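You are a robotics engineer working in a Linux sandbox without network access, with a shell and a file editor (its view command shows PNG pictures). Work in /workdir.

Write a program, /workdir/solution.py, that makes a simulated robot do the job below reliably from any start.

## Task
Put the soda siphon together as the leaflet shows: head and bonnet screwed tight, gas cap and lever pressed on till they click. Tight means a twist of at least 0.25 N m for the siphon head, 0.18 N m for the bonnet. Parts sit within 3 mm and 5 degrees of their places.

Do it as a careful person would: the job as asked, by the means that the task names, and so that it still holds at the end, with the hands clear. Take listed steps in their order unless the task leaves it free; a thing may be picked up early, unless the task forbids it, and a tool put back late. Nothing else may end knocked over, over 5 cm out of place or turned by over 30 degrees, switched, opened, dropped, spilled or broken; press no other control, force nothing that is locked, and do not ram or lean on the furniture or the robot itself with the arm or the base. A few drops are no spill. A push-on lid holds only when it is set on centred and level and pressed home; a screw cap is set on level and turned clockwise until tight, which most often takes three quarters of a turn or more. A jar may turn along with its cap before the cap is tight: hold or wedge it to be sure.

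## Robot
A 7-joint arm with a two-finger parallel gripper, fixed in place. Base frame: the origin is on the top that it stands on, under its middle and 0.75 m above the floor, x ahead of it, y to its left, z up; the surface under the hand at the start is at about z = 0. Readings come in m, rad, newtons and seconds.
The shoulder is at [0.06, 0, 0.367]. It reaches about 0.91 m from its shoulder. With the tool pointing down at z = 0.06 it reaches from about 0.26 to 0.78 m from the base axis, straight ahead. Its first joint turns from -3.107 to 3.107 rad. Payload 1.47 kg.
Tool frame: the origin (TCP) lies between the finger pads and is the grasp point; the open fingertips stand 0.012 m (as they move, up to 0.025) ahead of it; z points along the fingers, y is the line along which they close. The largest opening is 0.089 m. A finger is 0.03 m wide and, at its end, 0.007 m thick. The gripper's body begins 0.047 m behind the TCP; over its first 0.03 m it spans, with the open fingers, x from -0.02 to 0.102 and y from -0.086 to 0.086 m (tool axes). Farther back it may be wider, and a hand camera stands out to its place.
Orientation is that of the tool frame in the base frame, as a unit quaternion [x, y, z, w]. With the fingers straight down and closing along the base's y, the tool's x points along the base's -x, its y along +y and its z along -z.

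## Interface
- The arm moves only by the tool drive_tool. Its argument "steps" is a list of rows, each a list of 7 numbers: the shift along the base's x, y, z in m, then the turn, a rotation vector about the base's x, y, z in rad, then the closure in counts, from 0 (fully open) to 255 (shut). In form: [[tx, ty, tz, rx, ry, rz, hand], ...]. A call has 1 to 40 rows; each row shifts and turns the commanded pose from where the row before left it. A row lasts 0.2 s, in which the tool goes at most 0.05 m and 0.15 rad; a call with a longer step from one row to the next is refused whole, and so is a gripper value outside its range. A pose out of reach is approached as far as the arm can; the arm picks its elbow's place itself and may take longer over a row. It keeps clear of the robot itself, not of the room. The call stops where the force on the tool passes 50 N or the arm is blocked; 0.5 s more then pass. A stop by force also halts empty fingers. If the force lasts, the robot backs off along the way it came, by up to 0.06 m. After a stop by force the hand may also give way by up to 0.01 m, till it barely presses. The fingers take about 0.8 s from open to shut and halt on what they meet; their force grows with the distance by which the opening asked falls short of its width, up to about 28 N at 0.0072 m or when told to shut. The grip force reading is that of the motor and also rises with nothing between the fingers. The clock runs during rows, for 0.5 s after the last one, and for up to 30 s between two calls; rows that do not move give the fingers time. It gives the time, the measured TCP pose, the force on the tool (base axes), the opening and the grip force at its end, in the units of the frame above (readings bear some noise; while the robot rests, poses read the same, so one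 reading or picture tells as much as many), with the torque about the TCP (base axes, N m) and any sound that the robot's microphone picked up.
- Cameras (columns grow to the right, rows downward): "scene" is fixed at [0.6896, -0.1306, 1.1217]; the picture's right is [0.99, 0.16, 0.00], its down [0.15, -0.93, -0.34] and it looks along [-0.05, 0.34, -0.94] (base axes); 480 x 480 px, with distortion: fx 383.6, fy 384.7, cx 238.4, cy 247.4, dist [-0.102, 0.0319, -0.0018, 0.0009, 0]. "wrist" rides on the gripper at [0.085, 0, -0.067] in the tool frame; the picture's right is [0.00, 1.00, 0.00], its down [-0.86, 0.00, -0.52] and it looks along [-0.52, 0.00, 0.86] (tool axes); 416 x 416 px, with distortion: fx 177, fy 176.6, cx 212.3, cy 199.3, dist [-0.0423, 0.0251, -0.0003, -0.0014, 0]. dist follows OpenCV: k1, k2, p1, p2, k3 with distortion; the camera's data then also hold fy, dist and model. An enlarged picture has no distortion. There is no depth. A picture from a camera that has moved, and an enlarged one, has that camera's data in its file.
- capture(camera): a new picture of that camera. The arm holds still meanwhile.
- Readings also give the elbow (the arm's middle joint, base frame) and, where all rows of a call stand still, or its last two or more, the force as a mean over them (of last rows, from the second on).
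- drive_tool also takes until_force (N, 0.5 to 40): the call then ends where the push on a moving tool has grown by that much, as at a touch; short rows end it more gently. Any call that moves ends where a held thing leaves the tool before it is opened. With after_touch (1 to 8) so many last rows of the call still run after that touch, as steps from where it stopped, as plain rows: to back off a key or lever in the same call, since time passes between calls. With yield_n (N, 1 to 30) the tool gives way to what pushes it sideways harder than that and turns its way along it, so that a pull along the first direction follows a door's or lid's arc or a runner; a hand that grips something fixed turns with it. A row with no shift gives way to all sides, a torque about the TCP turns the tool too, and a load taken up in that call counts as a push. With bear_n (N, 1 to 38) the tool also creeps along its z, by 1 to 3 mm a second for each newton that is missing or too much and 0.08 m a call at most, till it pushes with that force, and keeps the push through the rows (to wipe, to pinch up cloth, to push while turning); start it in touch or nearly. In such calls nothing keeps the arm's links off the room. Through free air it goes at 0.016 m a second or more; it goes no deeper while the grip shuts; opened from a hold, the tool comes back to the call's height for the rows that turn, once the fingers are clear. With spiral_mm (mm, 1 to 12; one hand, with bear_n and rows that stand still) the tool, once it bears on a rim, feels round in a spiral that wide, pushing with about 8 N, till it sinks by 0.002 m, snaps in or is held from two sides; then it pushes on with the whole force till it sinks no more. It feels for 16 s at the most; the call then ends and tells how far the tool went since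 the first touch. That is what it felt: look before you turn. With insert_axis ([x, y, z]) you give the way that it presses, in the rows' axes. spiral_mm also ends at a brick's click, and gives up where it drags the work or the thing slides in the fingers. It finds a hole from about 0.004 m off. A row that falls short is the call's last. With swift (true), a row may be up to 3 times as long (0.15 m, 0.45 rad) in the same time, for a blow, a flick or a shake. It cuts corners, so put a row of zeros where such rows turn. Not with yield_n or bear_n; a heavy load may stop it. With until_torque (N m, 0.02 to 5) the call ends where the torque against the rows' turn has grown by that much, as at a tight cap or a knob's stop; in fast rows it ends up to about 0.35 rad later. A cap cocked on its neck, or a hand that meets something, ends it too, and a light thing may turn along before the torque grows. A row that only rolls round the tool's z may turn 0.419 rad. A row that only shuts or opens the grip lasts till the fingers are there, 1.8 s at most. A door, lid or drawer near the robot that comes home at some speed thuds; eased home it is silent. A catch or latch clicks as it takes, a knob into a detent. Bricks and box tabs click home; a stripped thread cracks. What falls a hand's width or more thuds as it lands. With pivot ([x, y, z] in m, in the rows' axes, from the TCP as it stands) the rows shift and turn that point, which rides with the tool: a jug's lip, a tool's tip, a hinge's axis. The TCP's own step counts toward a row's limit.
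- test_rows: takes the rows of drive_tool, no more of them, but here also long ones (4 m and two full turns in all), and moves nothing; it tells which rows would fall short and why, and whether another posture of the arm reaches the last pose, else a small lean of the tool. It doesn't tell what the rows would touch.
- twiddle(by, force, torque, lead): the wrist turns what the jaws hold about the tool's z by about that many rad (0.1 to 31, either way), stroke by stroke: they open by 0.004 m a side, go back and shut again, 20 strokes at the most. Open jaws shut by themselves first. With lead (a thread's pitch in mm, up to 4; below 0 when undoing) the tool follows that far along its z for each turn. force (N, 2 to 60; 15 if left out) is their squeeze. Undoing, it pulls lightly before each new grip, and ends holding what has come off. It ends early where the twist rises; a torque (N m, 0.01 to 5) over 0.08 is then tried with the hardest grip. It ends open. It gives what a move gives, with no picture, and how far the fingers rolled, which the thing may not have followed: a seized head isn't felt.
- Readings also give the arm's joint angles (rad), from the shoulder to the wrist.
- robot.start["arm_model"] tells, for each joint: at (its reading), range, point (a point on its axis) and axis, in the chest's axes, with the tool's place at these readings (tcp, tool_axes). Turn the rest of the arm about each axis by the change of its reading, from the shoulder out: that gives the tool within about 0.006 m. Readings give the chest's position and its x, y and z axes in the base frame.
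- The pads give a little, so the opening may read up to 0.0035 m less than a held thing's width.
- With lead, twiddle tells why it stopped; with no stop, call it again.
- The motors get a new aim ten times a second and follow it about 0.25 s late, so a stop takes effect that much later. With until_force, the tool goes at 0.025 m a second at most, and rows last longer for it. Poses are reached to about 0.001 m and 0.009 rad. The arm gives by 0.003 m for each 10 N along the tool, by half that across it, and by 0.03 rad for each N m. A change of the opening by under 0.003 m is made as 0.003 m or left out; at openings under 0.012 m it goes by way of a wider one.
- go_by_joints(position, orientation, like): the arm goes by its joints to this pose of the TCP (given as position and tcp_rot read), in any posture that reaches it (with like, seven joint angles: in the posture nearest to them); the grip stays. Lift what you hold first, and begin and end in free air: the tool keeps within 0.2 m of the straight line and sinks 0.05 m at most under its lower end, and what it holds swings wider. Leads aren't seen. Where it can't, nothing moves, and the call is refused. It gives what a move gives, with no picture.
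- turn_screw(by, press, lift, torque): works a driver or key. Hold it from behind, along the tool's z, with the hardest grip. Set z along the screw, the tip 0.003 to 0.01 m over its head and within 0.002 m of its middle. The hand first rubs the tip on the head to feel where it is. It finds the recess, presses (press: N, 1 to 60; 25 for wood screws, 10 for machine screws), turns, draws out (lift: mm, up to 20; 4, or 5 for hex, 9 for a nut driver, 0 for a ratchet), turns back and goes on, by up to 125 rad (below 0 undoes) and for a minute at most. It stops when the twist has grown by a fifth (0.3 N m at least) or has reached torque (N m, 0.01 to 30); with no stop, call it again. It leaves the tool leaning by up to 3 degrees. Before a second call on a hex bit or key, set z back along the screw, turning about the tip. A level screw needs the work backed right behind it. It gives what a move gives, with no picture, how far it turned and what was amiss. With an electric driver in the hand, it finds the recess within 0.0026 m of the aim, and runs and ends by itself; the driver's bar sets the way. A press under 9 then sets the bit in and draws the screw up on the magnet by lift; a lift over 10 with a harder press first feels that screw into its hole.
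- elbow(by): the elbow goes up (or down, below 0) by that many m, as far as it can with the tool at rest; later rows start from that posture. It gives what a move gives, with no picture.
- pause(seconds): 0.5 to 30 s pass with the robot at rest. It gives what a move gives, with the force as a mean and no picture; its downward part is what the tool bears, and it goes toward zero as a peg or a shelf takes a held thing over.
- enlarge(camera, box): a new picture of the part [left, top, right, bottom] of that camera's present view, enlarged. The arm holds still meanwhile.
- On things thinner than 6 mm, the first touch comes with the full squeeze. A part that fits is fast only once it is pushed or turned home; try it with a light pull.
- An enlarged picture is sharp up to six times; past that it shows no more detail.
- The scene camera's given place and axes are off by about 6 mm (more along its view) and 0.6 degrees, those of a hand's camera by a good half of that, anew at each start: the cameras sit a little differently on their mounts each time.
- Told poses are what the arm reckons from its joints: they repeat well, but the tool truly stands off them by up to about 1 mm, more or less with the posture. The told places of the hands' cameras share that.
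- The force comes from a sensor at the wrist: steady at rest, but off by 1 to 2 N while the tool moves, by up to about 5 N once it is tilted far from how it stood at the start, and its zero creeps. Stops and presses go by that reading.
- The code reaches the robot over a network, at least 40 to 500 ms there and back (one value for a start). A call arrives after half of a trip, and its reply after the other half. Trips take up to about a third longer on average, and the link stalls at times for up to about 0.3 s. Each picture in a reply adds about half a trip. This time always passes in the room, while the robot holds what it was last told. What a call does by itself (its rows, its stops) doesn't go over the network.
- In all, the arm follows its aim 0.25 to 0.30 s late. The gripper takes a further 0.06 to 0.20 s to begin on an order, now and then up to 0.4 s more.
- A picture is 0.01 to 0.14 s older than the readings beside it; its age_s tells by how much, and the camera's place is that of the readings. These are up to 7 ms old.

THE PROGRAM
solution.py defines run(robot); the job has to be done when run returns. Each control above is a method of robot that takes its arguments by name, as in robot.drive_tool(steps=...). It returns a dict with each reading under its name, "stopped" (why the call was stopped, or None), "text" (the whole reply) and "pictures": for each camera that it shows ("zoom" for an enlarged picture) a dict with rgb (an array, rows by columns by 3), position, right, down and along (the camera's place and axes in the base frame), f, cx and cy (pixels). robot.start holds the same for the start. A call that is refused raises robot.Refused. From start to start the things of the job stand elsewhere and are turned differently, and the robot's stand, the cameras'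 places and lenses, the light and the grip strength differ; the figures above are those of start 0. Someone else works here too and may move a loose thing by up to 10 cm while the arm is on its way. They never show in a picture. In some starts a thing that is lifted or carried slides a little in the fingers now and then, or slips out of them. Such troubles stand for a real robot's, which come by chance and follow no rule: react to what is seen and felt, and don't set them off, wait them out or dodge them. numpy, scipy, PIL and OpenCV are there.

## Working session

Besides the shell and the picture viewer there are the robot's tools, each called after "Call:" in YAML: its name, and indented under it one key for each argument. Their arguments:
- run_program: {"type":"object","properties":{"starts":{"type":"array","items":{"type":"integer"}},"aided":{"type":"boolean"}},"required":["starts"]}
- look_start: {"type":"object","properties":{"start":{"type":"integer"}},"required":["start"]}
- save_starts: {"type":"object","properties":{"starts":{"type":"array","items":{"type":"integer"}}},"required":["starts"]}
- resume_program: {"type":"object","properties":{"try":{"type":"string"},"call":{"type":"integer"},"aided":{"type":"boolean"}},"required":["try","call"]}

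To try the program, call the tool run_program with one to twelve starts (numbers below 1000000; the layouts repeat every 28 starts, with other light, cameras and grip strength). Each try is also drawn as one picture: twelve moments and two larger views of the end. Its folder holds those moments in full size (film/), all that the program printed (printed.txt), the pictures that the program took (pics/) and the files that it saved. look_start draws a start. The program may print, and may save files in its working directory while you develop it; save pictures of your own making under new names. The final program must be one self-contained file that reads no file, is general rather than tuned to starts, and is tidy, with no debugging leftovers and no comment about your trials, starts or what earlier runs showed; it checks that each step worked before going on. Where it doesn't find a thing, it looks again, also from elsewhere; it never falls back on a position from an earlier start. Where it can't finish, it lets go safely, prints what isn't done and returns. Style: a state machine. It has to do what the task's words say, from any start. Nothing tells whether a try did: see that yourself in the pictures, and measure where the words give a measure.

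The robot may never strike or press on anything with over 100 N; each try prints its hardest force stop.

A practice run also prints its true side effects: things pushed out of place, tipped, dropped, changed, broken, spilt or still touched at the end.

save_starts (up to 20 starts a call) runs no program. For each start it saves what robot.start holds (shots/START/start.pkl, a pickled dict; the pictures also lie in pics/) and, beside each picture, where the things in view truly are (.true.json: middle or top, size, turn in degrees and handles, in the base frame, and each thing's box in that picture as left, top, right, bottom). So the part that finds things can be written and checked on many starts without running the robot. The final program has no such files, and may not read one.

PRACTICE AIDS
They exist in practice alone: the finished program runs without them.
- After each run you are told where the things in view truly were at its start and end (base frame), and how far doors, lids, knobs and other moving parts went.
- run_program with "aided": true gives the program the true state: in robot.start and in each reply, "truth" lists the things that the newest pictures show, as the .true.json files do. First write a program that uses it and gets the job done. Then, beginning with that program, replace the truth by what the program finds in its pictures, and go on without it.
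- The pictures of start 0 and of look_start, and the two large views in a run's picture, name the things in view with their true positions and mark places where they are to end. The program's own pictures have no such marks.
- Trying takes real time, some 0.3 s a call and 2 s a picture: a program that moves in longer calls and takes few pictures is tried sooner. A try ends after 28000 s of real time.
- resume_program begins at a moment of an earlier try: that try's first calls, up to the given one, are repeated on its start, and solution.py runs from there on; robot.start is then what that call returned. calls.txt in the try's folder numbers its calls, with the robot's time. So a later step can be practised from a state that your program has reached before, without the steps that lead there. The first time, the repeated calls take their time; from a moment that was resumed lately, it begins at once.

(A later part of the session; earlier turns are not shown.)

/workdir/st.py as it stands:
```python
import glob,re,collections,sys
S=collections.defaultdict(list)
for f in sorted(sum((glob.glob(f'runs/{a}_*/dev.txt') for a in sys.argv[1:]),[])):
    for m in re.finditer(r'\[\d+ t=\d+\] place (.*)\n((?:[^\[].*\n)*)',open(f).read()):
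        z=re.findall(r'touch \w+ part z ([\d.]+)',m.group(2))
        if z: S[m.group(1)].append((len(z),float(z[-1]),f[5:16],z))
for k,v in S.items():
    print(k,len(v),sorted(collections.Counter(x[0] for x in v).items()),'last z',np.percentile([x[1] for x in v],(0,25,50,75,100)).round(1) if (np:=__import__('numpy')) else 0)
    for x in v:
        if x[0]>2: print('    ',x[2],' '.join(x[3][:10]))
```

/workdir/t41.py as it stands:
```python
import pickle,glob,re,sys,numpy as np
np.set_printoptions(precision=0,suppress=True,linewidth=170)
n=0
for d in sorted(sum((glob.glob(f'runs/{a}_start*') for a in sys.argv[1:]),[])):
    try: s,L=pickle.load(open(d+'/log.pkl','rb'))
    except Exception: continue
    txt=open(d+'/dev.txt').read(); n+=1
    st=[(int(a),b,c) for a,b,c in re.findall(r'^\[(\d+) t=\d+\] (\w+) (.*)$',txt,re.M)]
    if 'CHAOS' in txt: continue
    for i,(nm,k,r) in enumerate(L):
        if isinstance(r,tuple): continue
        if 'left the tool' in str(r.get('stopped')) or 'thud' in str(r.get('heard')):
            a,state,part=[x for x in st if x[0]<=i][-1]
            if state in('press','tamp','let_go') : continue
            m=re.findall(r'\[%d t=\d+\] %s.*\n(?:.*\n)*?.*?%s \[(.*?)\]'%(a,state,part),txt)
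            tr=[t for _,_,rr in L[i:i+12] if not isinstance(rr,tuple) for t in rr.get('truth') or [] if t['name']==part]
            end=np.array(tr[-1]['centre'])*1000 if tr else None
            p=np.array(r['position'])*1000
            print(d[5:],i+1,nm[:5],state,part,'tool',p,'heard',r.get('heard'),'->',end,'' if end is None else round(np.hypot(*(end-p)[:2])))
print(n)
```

Call:
run_program:
  starts: [43,52,53,55,56,57,58,59,60,61]
  aided: true

```text
start 43: the program ran to its end; ended at 981 s after 482 calls; force stops 0; side effects: none; picture: runs/034_start43/film.png
truly, at the start (base frame, m): riser tube middle [0.329, 0.081, 0.101], turned -59.0 degrees; neck seal middle [0.387, -0.133, 0.004], turned 2.0 degrees; valve spring middle [0.376, 0.043, 0.025], turned -33.0 degrees; valve pin middle [0.513, 0.068, 0.021], turned 11.0 degrees; siphon head middle [0.741, -0.236, 0.02], turned 23.0 degrees; bonnet middle [0.574, -0.455, 0.014], turned -98.0 degrees; gas cap middle [0.694, -0.355, 0.008], turned -56.0 degrees; soda lever middle [0.671, -0.156, 0.02], turned 106.0 degrees; peg board middle [0.344, 0.026, 0.084], turned -59.0 degrees; gas cartridge box middle [0.477, 0.435, 0.036], turned -39.0 degrees
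truly, at the end (base frame, m): valve pin middle [0.526, -0.109, 0.22], turned 91.0 degrees; siphon head middle [0.519, -0.104, 0.182], turned -127.0 degrees; bonnet middle [0.527, -0.11, 0.212], turned -149.0 degrees; gas cap middle [0.557, -0.133, 0.189], turned 17.0 degrees; soda lever middle [0.541, -0.12, 0.236], turned -127.0 degrees; siphon bottle middle [0.527, -0.11, 0.088], turned -44.0 degrees; peg board middle [0.344, 0.026, 0.084], turned -59.0 degrees; leaflet middle [0.906, -0.056, 0.133], turned -39.0 degrees
The siphon is put together.
calls 482 t=980 cpu 71

start 52: the program ran to its end; ended at 1115 s after 575 calls; force stops 0; side effects: none; picture: runs/034_start52/film.png
truly, at the start (base frame, m): riser tube middle [0.247, 0.271, 0.101], turned -14.0 degrees; neck seal middle [0.329, 0.121, 0.004], turned 147.0 degrees; valve spring middle [0.133, 0.244, 0.011], turned -14.0 degrees; valve pin middle [0.639, 0.114, 0.021], turned 119.0 degrees; siphon head middle [0.698, 0.272, 0.02], turned 78.0 degrees; bonnet middle [0.807, 0.172, 0.014], turned 99.0 degrees; gas cap middle [0.587, -0.01, 0.008], turned 155.0 degrees; soda lever middle [0.809, 0.312, 0.02], turned 68.0 degrees; gas cartridge box middle [0.08, 0.595, 0.036], turned 6.0 degrees; peg board middle [0.297, 0.244, 0.084], turned -14.0 degrees
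truly, at the end (base frame, m): valve pin middle [0.499, 0.245, 0.22], turned 148.0 degrees; siphon head middle [0.509, 0.245, 0.182], turned 89.0 degrees; bonnet middle [0.5, 0.245, 0.212], turned 78.0 degrees; gas cap middle [0.462, 0.246, 0.189], turned -28.0 degrees; soda lever middle [0.482, 0.246, 0.236], turned 88.0 degrees; siphon bottle middle [0.5, 0.245, 0.088], turned 1.0 degrees; peg board middle [0.296, 0.243, 0.084], turned -14.0 degrees; leaflet middle [0.808, 0.514, 0.133], turned 5.0 degrees
valve spring, LOCATE: it is not where it was seen
valve spring, LOCATE: it is not where it was seen
The siphon is put together.
calls 575 t=1114 cpu 112

start 53: the program ran to its end; ended at 1212 s after 641 calls; force stops 0; side effects: none; picture: runs/034_start53/film.png
truly, at the start (base frame, m): riser tube middle [0.185, 0.346, 0.101], turned 16.0 degrees; neck seal middle [0.31, 0.171, 0.004], turned 120.0 degrees; valve spring middle [0.434, 0.394, 0.011], turned 66.0 degrees; valve pin middle [0.599, 0.4, 0.021], turned 64.0 degrees; siphon head middle [0.687, 0.38, 0.02], turned 152.0 degrees; bonnet middle [0.442, 0.155, 0.014], turned 163.0 degrees; gas cap middle [0.706, 0.196, 0.008], turned -70.0 degrees; soda lever middle [0.751, 0.091, 0.02], turned -74.0 degrees; peg board middle [0.242, 0.347, 0.084], turned 16.0 degrees; gas cartridge box middle [0.03, 0.645, 0.036], turned 6.0 degrees; siphon bottle middle [0.45, 0.295, 0.088], turned 0.0 degrees
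truly, at the end (base frame, m): valve pin middle [0.451, 0.295, 0.22], turned 74.0 degrees; siphon head middle [0.459, 0.297, 0.182], turned 101.0 degrees; bonnet middle [0.45, 0.295, 0.212], turned 171.0 degrees; gas cap middle [0.413, 0.288, 0.189], turned 118.0 degrees; soda lever middle [0.433, 0.292, 0.236], turned 101.0 degrees; siphon bottle middle [0.45, 0.295, 0.088], turned 0.0 degrees; peg board middle [0.242, 0.346, 0.084], turned 16.0 degrees
neck seal, PLACE: a move was cut short (stopped in row 1: the held thing left the tool; the commanded pose is 
siphon head, SET_DOWN: a move was cut short (stopped in row 3: the held thing left the tool; the commanded pos
siphon head, SET_DOWN: a move was cut short (the held thing left the tool; the commanded pose is now the measu
siphon head, SET_DOWN: a move was cut short (the held thing left the tool; the commanded pose is now the measu
The siphon is put together.
calls 641 t=1211 cpu 155

start 55: the program ran to its end; ended at 938 s after 515 calls; force stops 0; side effects: none; picture: runs/034_start55/film.png
truly, at the start (base frame, m): riser tube middle [0.176, 0.453, 0.101], turned -6.0 degrees; neck seal middle [0.333, 0.285, 0.004], turned 36.0 degrees; valve spring middle [0.471, 0.122, 0.011], turned 11.0 degrees; valve pin middle [0.451, 0.416, 0.021], turned -162.0 degrees; siphon head middle [0.636, 0.374, 0.02], turned -4.0 degrees; bonnet middle [0.341, 0.199, 0.014], turned 31.0 degrees; gas cap middle [0.717, 0.198, 0.008], turned 84.0 degrees; soda lever middle [0.818, 0.346, 0.02], turned -116.0 degrees; siphon bottle middle [0.45, 0.295, 0.088], turned 0.0 degrees
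truly, at the end (base frame, m): valve pin middle [0.449, 0.295, 0.22], turned 117.0 degrees; siphon head middle [0.458, 0.297, 0.182], turned 101.0 degrees; bonnet middle [0.45, 0.295, 0.212], turned 39.0 degrees; gas cap middle [0.412, 0.288, 0.189], turned -86.0 degrees; soda lever middle [0.432, 0.292, 0.236], turned 101.0 degrees; siphon bottle middle [0.45, 0.295, 0.088], turned 0.0 degrees; peg board middle [0.229, 0.432, 0.084], turned -6.0 degrees; leaflet middle [0.749, 0.56, 0.133], turned -7.0 degrees
The siphon is put together.
calls 515 t=938 cpu 66

start 56: the program ran to its end; ended at 1067 s after 586 calls; force stops 0; side effects: none; picture: runs/034_start56/film.png
truly, at the start (base frame, m): riser tube middle [0.315, 0.29, 0.101], turned -7.0 degrees; neck seal middle [0.579, 0.115, 0.004], turned 138.0 degrees; valve spring middle [0.441, 0.172, 0.011], turned -113.0 degrees; valve pin middle [0.429, 0.402, 0.021], turned 144.0 degrees; siphon head middle [0.71, 0.13, 0.02], turned -153.0 degrees; bonnet middle [0.802, 0.273, 0.014], turned -157.0 degrees; gas cap middle [0.585, 0.454, 0.008], turned -168.0 degrees; soda lever middle [0.858, 0.196, 0.02], turned 85.0 degrees; siphon bottle middle [0.6, 0.295, 0.088], turned 0.0 degrees; peg board middle [0.368, 0.269, 0.084], turned -7.0 degrees
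truly, at the end (base frame, m): valve pin middle [0.599, 0.295, 0.22], turned 150.0 degrees; siphon head middle [0.609, 0.296, 0.182], turned 94.0 degrees; bonnet middle [0.599, 0.295, 0.212], turned -123.0 degrees; gas cap middle [0.562, 0.293, 0.189], turned 14.0 degrees; soda lever middle [0.582, 0.294, 0.236], turned 94.0 degrees; siphon bottle middle [0.599, 0.295, 0.088], turned 0.0 degrees; peg board middle [0.368, 0.269, 0.084], turned -7.0 degrees
bonnet, PICK: it has been moved
bonnet, LOCATE: it is not where it was seen
The siphon is put together.
calls 586 t=1066 cpu 86

start 57: the program ran to its end; ended at 1086 s after 569 calls; force stops 0; side effects: none; picture: runs/034_start57/film.png
truly, at the start (base frame, m): riser tube middle [0.69, -0.371, 0.101], turned -164.0 degrees; neck seal middle [0.372, -0.443, 0.004], turned -144.0 degrees; valve spring middle [0.723, -0.232, 0.011], turned 90.0 degrees; valve pin middle [0.342, -0.18, 0.021], turned -112.0 degrees; siphon head middle [0.271, -0.337, 0.02], turned 83.0 degrees; bonnet middle [0.42, -0.17, 0.014], turned 51.0 degrees; gas cap middle [0.448, -0.064, 0.008], turned 107.0 degrees; soda lever middle [0.091, -0.306, 0.02], turned -136.0 degrees; leaflet middle [0.133, -0.608, 0.133], turned -178.0 degrees; siphon bottle middle [0.45, -0.295, 0.088], turned 180.0 degrees
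truly, at the end (base frame, m): valve pin middle [0.45, -0.295, 0.22], turned 37.0 degrees; siphon head middle [0.454, -0.303, 0.182], turned 29.0 degrees; bonnet middle [0.45, -0.295, 0.212], turned -13.0 degrees; gas cap middle [0.432, -0.262, 0.189], turned -131.0 degrees; soda lever middle [0.441, -0.28, 0.236], turned 30.0 degrees; siphon bottle middle [0.45, -0.295, 0.088], turned -179.0 degrees; peg board middle [0.633, -0.372, 0.084], turned -164.0 degrees
valve spring, PICK: it has been moved
valve spring, LOCATE: it is not where it was seen
soda lever, PLACE: a move was cut short (the held thing left the tool; the commanded pose is now the measured 
The siphon is put together.
calls 569 t=1085 cpu 101

start 58: the program ran to its end; ended at 1182 s after 580 calls; force stops 0; side effects: none; picture: runs/034_start58/film.png
truly, at the start (base frame, m): riser tube middle [0.62, 0.233, 0.101], turned -148.0 degrees; neck seal middle [0.457, 0.277, 0.004], turned 122.0 degrees; valve spring middle [0.477, 0.352, 0.011], turned 73.0 degrees; valve pin middle [0.613, 0.371, 0.021], turned 57.0 degrees; siphon head middle [0.317, 0.281, 0.02], turned -72.0 degrees; bonnet middle [0.264, 0.049, 0.014], turned -92.0 degrees; gas cap middle [0.305, -0.169, 0.008], turned 10.0 degrees; soda lever middle [0.176, -0.081, 0.02], turned -177.0 degrees; siphon bottle middle [0.385, 0.11, 0.088], turned -135.0 degrees; peg board middle [0.565, 0.216, 0.084], turned -148.0 degrees
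truly, at the end (base frame, m): valve pin middle [0.385, 0.11, 0.22], turned -35.0 degrees; siphon head middle [0.394, 0.11, 0.182], turned 90.0 degrees; bonnet middle [0.385, 0.11, 0.212], turned -53.0 degrees; gas cap middle [0.347, 0.11, 0.189], turned -169.0 degrees; soda lever middle [0.368, 0.11, 0.236], turned 90.0 degrees; siphon bottle middle [0.385, 0.11, 0.088], turned -134.0 degrees; peg board middle [0.565, 0.216, 0.084], turned -148.0 degrees
neck seal, PICK: it has been moved
neck seal, LOCATE: it is not where it was seen
neck seal, PLACE: a move was cut short (the held thing left the tool; the commanded pose is now the measured o
The siphon is put together.
calls 580 t=1181 cpu 104

start 59: the program ran to its end; ended at 1062 s after 502 calls; force stops 0; side effects: none; picture: runs/034_start59/film.png
truly, at the start (base frame, m): riser tube middle [0.256, 0.459, 0.101], turned -6.0 degrees; neck seal middle [0.499, 0.179, 0.004], turned 87.0 degrees; valve spring middle [0.456, 0.197, 0.011], turned 117.0 degrees; valve pin middle [0.335, 0.212, 0.021], turned -61.0 degrees; siphon head middle [0.643, 0.377, 0.02], turned 133.0 degrees; bonnet middle [0.589, 0.176, 0.014], turned 131.0 degrees; gas cap middle [0.57, 0.231, 0.008], turned 82.0 degrees; soda lever middle [0.735, 0.252, 0.02], turned 65.0 degrees; siphon bottle middle [0.45, 0.295, 0.088], turned 0.0 degrees
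truly, at the end (base frame, m): valve pin middle [0.45, 0.295, 0.22], turned -112.0 degrees; siphon head middle [0.459, 0.297, 0.182], turned 103.0 degrees; bonnet middle [0.45, 0.295, 0.212], turned 95.0 degrees; gas cap middle [0.413, 0.287, 0.189], turned -89.0 degrees; soda lever middle [0.433, 0.291, 0.236], turned 103.0 degrees; siphon bottle middle [0.45, 0.295, 0.088], turned 1.0 degrees; peg board middle [0.309, 0.439, 0.084], turned -6.0 degrees
neck seal, PLACE: a move was cut short (stopped in row 1: the held thing left the tool; the commanded pose is 
The siphon is put together.
calls 502 t=1061 cpu 85

start 60: the program ran to its end; ended at 945 s after 519 calls; force stops 0; side effects: none; picture: runs/034_start60/film.png
truly, at the start (base frame, m): riser tube middle [0.656, -0.268, 0.101], turned -152.0 degrees; neck seal middle [0.464, -0.287, 0.004], turned 104.0 degrees; valve spring middle [0.587, -0.422, 0.011], turned 158.0 degrees; valve pin middle [0.583, -0.154, 0.021], turned -125.0 degrees; siphon head middle [0.013, -0.325, 0.02], turned 116.0 degrees; bonnet middle [0.211, -0.434, 0.014], turned -157.0 degrees; gas cap middle [0.484, -0.175, 0.008], turned 168.0 degrees; soda lever middle [0.121, -0.364, 0.02], turned 27.0 degrees; siphon bottle middle [0.35, -0.295, 0.088], turned 180.0 degrees; leaflet middle [0.086, -0.604, 0.133], turned 178.0 degrees
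truly, at the end (base frame, m): valve pin middle [0.351, -0.295, 0.22], turned -118.0 degrees; siphon head middle [0.352, -0.304, 0.182], turned 10.0 degrees; bonnet middle [0.35, -0.295, 0.212], turned 95.0 degrees; gas cap middle [0.344, -0.257, 0.189], turned -90.0 degrees; soda lever middle [0.348, -0.277, 0.236], turned 9.0 degrees; siphon bottle middle [0.35, -0.295, 0.088], turned 180.0 degrees; peg board middle [0.6, -0.281, 0.084], turned -152.0 degrees; leaflet middle [0.086, -0.604, 0.133], turned 178.0 degrees
neck seal, CHECK: it is not home; off by [-0.3 -0.2 -6. ] mm
neck seal, LOCATE: it is not where it was seen
siphon head, SET_DOWN: it has slipped out of the fingers
The siphon is put together.
calls 519 t=945 cpu 105

start 61: the program ran to its end; ended at 1060 s after 625 calls; force stops 0; side effects: none; picture: runs/034_start61/film.png
truly, at the start (base frame, m): riser tube middle [0.291, 0.119, 0.101], turned 31.0 degrees; neck seal middle [0.357, 0.287, 0.004], turned -110.0 degrees; valve spring middle [0.655, 0.035, 0.011], turned -103.0 degrees; valve pin middle [0.619, 0.05, 0.021], turned -75.0 degrees; siphon head middle [0.615, 0.322, 0.02], turned 99.0 degrees; bonnet middle [0.482, 0.129, 0.014], turned 43.0 degrees; gas cap middle [0.53, 0.034, 0.008], turned -109.0 degrees; soda lever middle [0.736, 0.349, 0.02], turned -30.0 degrees; siphon bottle middle [0.6, 0.195, 0.088], turned 0.0 degrees; peg board middle [0.346, 0.134, 0.084], turned 31.0 degrees
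truly, at the end (base frame, m): valve pin middle [0.6, 0.195, 0.22], turned 0.0 degrees; siphon head middle [0.608, 0.193, 0.182], turned 78.0 degrees; bonnet middle [0.599, 0.195, 0.212], turned -4.0 degrees; gas cap middle [0.562, 0.203, 0.189], turned 64.0 degrees; soda lever middle [0.582, 0.199, 0.236], turned 78.0 degrees; siphon bottle middle [0.599, 0.195, 0.088], turned 0.0 degrees; peg board middle [0.346, 0.134, 0.084], turned 31.0 degrees; leaflet middle [0.796, 0.534, 0.133], turned 1.0 degrees
siphon head, SET_DOWN: a move was cut short (stopped in row 1: the held thing left the tool; the commanded pos
valve pin, PLACE: a move was cut short (the held thing left the tool; the commanded pose is now the measured o
gas cap, PICK: it has been moved
gas cap, LOCATE: it is not where it was seen
The siphon is put together.
calls 625 t=1060 cpu 129
```

```bash
cd /workdir; rm -rf src_v9; cp -r src src_v9; python3 t41.py 034; python3 st.py 033 034 | cut -c1-130; grep -v "^    touch\|^    roll" runs/034_start53/dev.txt | awk '/locate siphon head/{f=1} f{print} /screw siphon head/{exit}' | grep -v "^\[.*\(plan\|recover\|pick\|survey\|locate\)" | cut -c1-130 | head -40
```

```text
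034_start53 101 drive place neck seal tool [311. 171.  37.] heard None -> [310. 171.   4.] 1
034_start53 175 drive set_down siphon head tool [697. 399.  91.] heard None -> [689. 390.  19.] 12
034_start53 238 go_by set_down siphon head tool [513.  77. 107.] heard None -> [309. -64.  20.] 248
034_start53 278 go_by set_down siphon head tool [275. 480. 318.] heard thud -> [302. 227.  20.] 254
034_start55 126 drive pick neck seal tool [332. 285.  27.] heard None -> [450. 296. 197.] 119
034_start57 447 go_by place soda lever tool [ 260. -378.  175.] heard thud -> [ 163. -437.   17.] 113
034_start58 142 go_by place neck seal tool [401. 135. 264.] heard None -> [420. 243.   4.] 110
034_start58 143 drive recover neck seal tool [400. 136. 263.] heard thud -> [420. 243.   4.] 109
034_start59 98 drive place neck seal tool [500. 179.  38.] heard None -> [500. 179.   4.] 0
034_start59 131 drive pick neck seal tool [500. 179.  27.] heard None -> [450. 295. 178.] 127
034_start60 163 drive pick neck seal tool [ 452. -198.   28.] heard None -> [ 351. -295.  178.] 140
034_start61 196 drive set_down siphon head tool [650. 312. 109.] heard None -> [602. 327.  27.] 51
034_start61 362 go_by place valve pin tool [634.  92. 144.] heard None -> [622.  57.  21.] 37
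10
riser tube 19 [(1, 19)] last z [20.3 21.  21.3 21.5 22.9]
neck seal 20 [(1, 16), (2, 3), (8, 1)] last z [171.4 172.9 173.4 173.8 178.2]
     033_start47 183.8 183.7 183.8 183.8 184.5 184.3 183.2 172.8
siphon head 18 [(1, 14), (2, 3), (9, 1)] last z [160.9 161.6 162.6 163.6 165.8]
     034_start61 168.0 167.7 169.0 168.7 168.5 168.3 167.9 167.8 161.7
valve spring 17 [(1, 16), (2, 1)] last z [196.4 196.8 197.  197.3 197.8]
valve pin 17 [(1, 17)] last z [197.8 198.5 198.9 199.5 200.1]
bonnet 17 [(1, 16), (2, 1)] last z [197.4 202.2 202.9 203.4 204.8]
gas cap 17 [(1, 12), (2, 1), (3, 1), (5, 1), (6, 1), (7, 1)] last z [180.6 181.9 182.3 182.9 185.2]
     033_start47 190.5 186.8 186.5 186.3 185.9 185.8 185.2
     033_start48 190.5 191.7 183.3
     034_start55 190.5 190.9 190.3 189.5 182.6
     034_start56 190.1 189.1 185.7 185.7 185.5 185.0
soda lever 17 [(1, 14), (2, 3)] last z [216.3 216.9 217.2 217.8 219.2]
    located sup 0.80  err [-0.9  0.2  0.4] lean 88.8/90 yaw 0.6
    tilt 30>77 width 21.6 final False goal [229.1 516.7  12. ]
    pre-grasp sup 0.55 moved [ 1.2  0.6 -0.1] err [0.3 0.7 0.3] lean 88.8/90 yaw 0.2
    grip 21.1 27.1 F [ 0.  -0.3  0.1]
[174 t=311] set_down siphon head
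siphon head, SET_DOWN: a move was cut short (stopped in row 3: the held thing left the tool; the commanded pose is now the measure
    siphon head [687.8 390.1] e2 | valve spring [434.5 393.5] e1 | valve pin [598.9 399.7] e0 | bonnet [442.8 154.3] e1 | gas cap 
    located sup 0.59  err [-1.6  0.4  0. ] lean 93.3/94 yaw 14.8
    tilt 20>18 width 43.6 final False goal [592.4  75.8  21.8]
    pre-grasp sup 0.86 moved [ 1.2  0.9 -0.2] err [-0.3  1.4 -0.2] lean 93.3/94 yaw 15.1
    grip 43.9 26.7 F [ 0.  -0.1 -0.1]
[210 t=384] set_down siphon head
    held sups [0.51, 0.24, 0.24, 0.12] open 43.9 moved [0.  0.4 0.3] before: err [-1.4 -0.4 -1.1] lean 90.3/91 yaw 5.8 after: err 
    located sup 0.70  err [-0.6 -0.2 -0.8] lean 89.5/90 yaw -0.2
    tilt 30>60 width 21.6 final False goal [442.5   9.2   0. ]
    pre-grasp sup 0.94 moved [ 0.2 -0.8 -0. ] err [-0.4 -1.  -0.9] lean 89.4/90 yaw -0.1
    grip 21.1 27.7 F [0.1 0.1 0.1]
[233 t=421] set_down siphon head
siphon head, SET_DOWN: a move was cut short (the held thing left the tool; the commanded pose is now the measured one)
    siphon head [311.5 -64.8] e3 | valve spring [434.6 393.5] e1 | valve pin [599.2 399.8] e0 | bonnet [442.9 154.3] e1 | gas cap 
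    located sup 0.66  err [ 1.2 -1.  -0.7] lean 89.5/90 yaw -0.5
    tilt 29>60 width 21.6 final False goal [224.5 515.5   0. ]
    pre-grasp sup 0.83 moved [-0.7  1.1 -0.2] err [ 0.5  0.1 -1. ] lean 89.2/90 yaw -0.8
    grip 21.1 27.9 F [0.1 0.  0.2]
[272 t=489] set_down siphon head
      heard thud at call 278
siphon head, SET_DOWN: a move was cut short (the held thing left the tool; the commanded pose is now the measured one)
    siphon head [303.8 226.4] e2 | valve spring [434.7 393.5] e1 | valve pin [598.9 399.9] e0 | bonnet [443.  154.7] e1 | gas cap 
    located sup 0.66  err [ 1.2  0.7 -0.6] lean 89.2/90 yaw -0.9
    tilt 20>51 width 21.6 final False goal [381.1 442.7  12. ]
    pre-grasp sup 0.72 moved [ 0.2  0.2 -0.1] err [ 1.4  0.9 -0.7] lean 89.2/90 yaw -0.9
    grip 21.1 26.7 F [-0.1  0.2 -0.2]
[312 t=561] set_down siphon head
    held sups [0.79, 0.63, 0.29, 0.25] open 21.1 moved [-0.3  0.  -0.3] before: err [-0.4  0.9  1.4] lean 28.7/29 yaw 1.1 after: e
    located sup 0.73  err [-0.4  0.1  0. ] lean 0.1/0 yaw -0.0
    tilt 0>0 width 43.6 final True goal [450.5 294.6 157. ]
    pre-grasp sup 0.86 moved [ 0.3 -0.4 -0. ] err [-0.  -0.2  0. ] lean 0.2/0 yaw -0.1
    grip 43.9 27.4 F [-0.1 -0.2  0.3]
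[340 t=606] place siphon head
    held sups [0.75, 0.84, 0.58, 0.53] open 43.9 moved [ 0.  -0.  -1.6] before: err [-0.2 -0.3  1.1] lean 0.2/0 yaw 0.3 after: err
```

```bash
cd /workdir && ls && cat build.sh && wc -l src/*.py && diff -r src src_v9 && echo same; ls runs | tail -12
```

```text
__pycache__
build.sh
c1.py
c2.py
c3.py
c4.py
dr.py
e1.py
e10.py
e11.py
e12.py
e13.py
e14.py
e15.py
e16.py
e17.py
e18.py
e2.py
e3.py
e4.py
e5.py
e6.py
e7.py
e8.py
e9.py
ed.py
g1.py
g2.py
geo.py
lg.py
m.png
mont.py
off.py
pc.py
pics
pm.py
runs
rv.py
shots
sl.py
sol_keep.py
solution.py
src
src_v5
src_v6
src_v7
src_v8
src_v9
st.py
start0
t1.py
t10.py
t10.sh
t11.py
t12.py
t13.py
t14.py
t15.py
t16.py
t17.py
t18.py
t19.py
t2.py
t20.py
t21.py
t22.py
t23.py
t24.py
t25.py
t26.py
t27.py
t28.py
t29.py
t3.py
t30.py
t31.py
t32.py
t33.py
t34.py
t35.py
t36.py
t37.py
t38.py
t39.py
t4.py
t40.py
t41.py
t42.py
t43.py
t44.py
t45.py
t46.py
t47.py
t48.py
t49.py
t5.py
t50.py
t51.py
t6.py
t7.py
t7.sh
t8.py
t9.py
tr.py
v
xlib.py
#!/bin/bash
# ./build.sh [dev [chaos]]
cd /workdir; if [ "$1" = dev ]; then cat src/[a-z]_*.py > solution.py; echo "_CHAOS = ${2:-0}" >> solution.py; else cat src/[a-y]_*.py > solution.py; fi
python3 -m py_compile solution.py && wc -l solution.py
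  246 src/a_base.py
  312 src/b_sight.py
  254 src/c_table.py
  376 src/d_arm.py
  182 src/e_plan.py
  494 src/f_job.py
  130 src/z_dev.py
 1994 total
same
033_start51
033_start52
034_start43
034_start52
034_start53
034_start55
034_start56
034_start57
034_start58
034_start59
034_start60
034_start61
```

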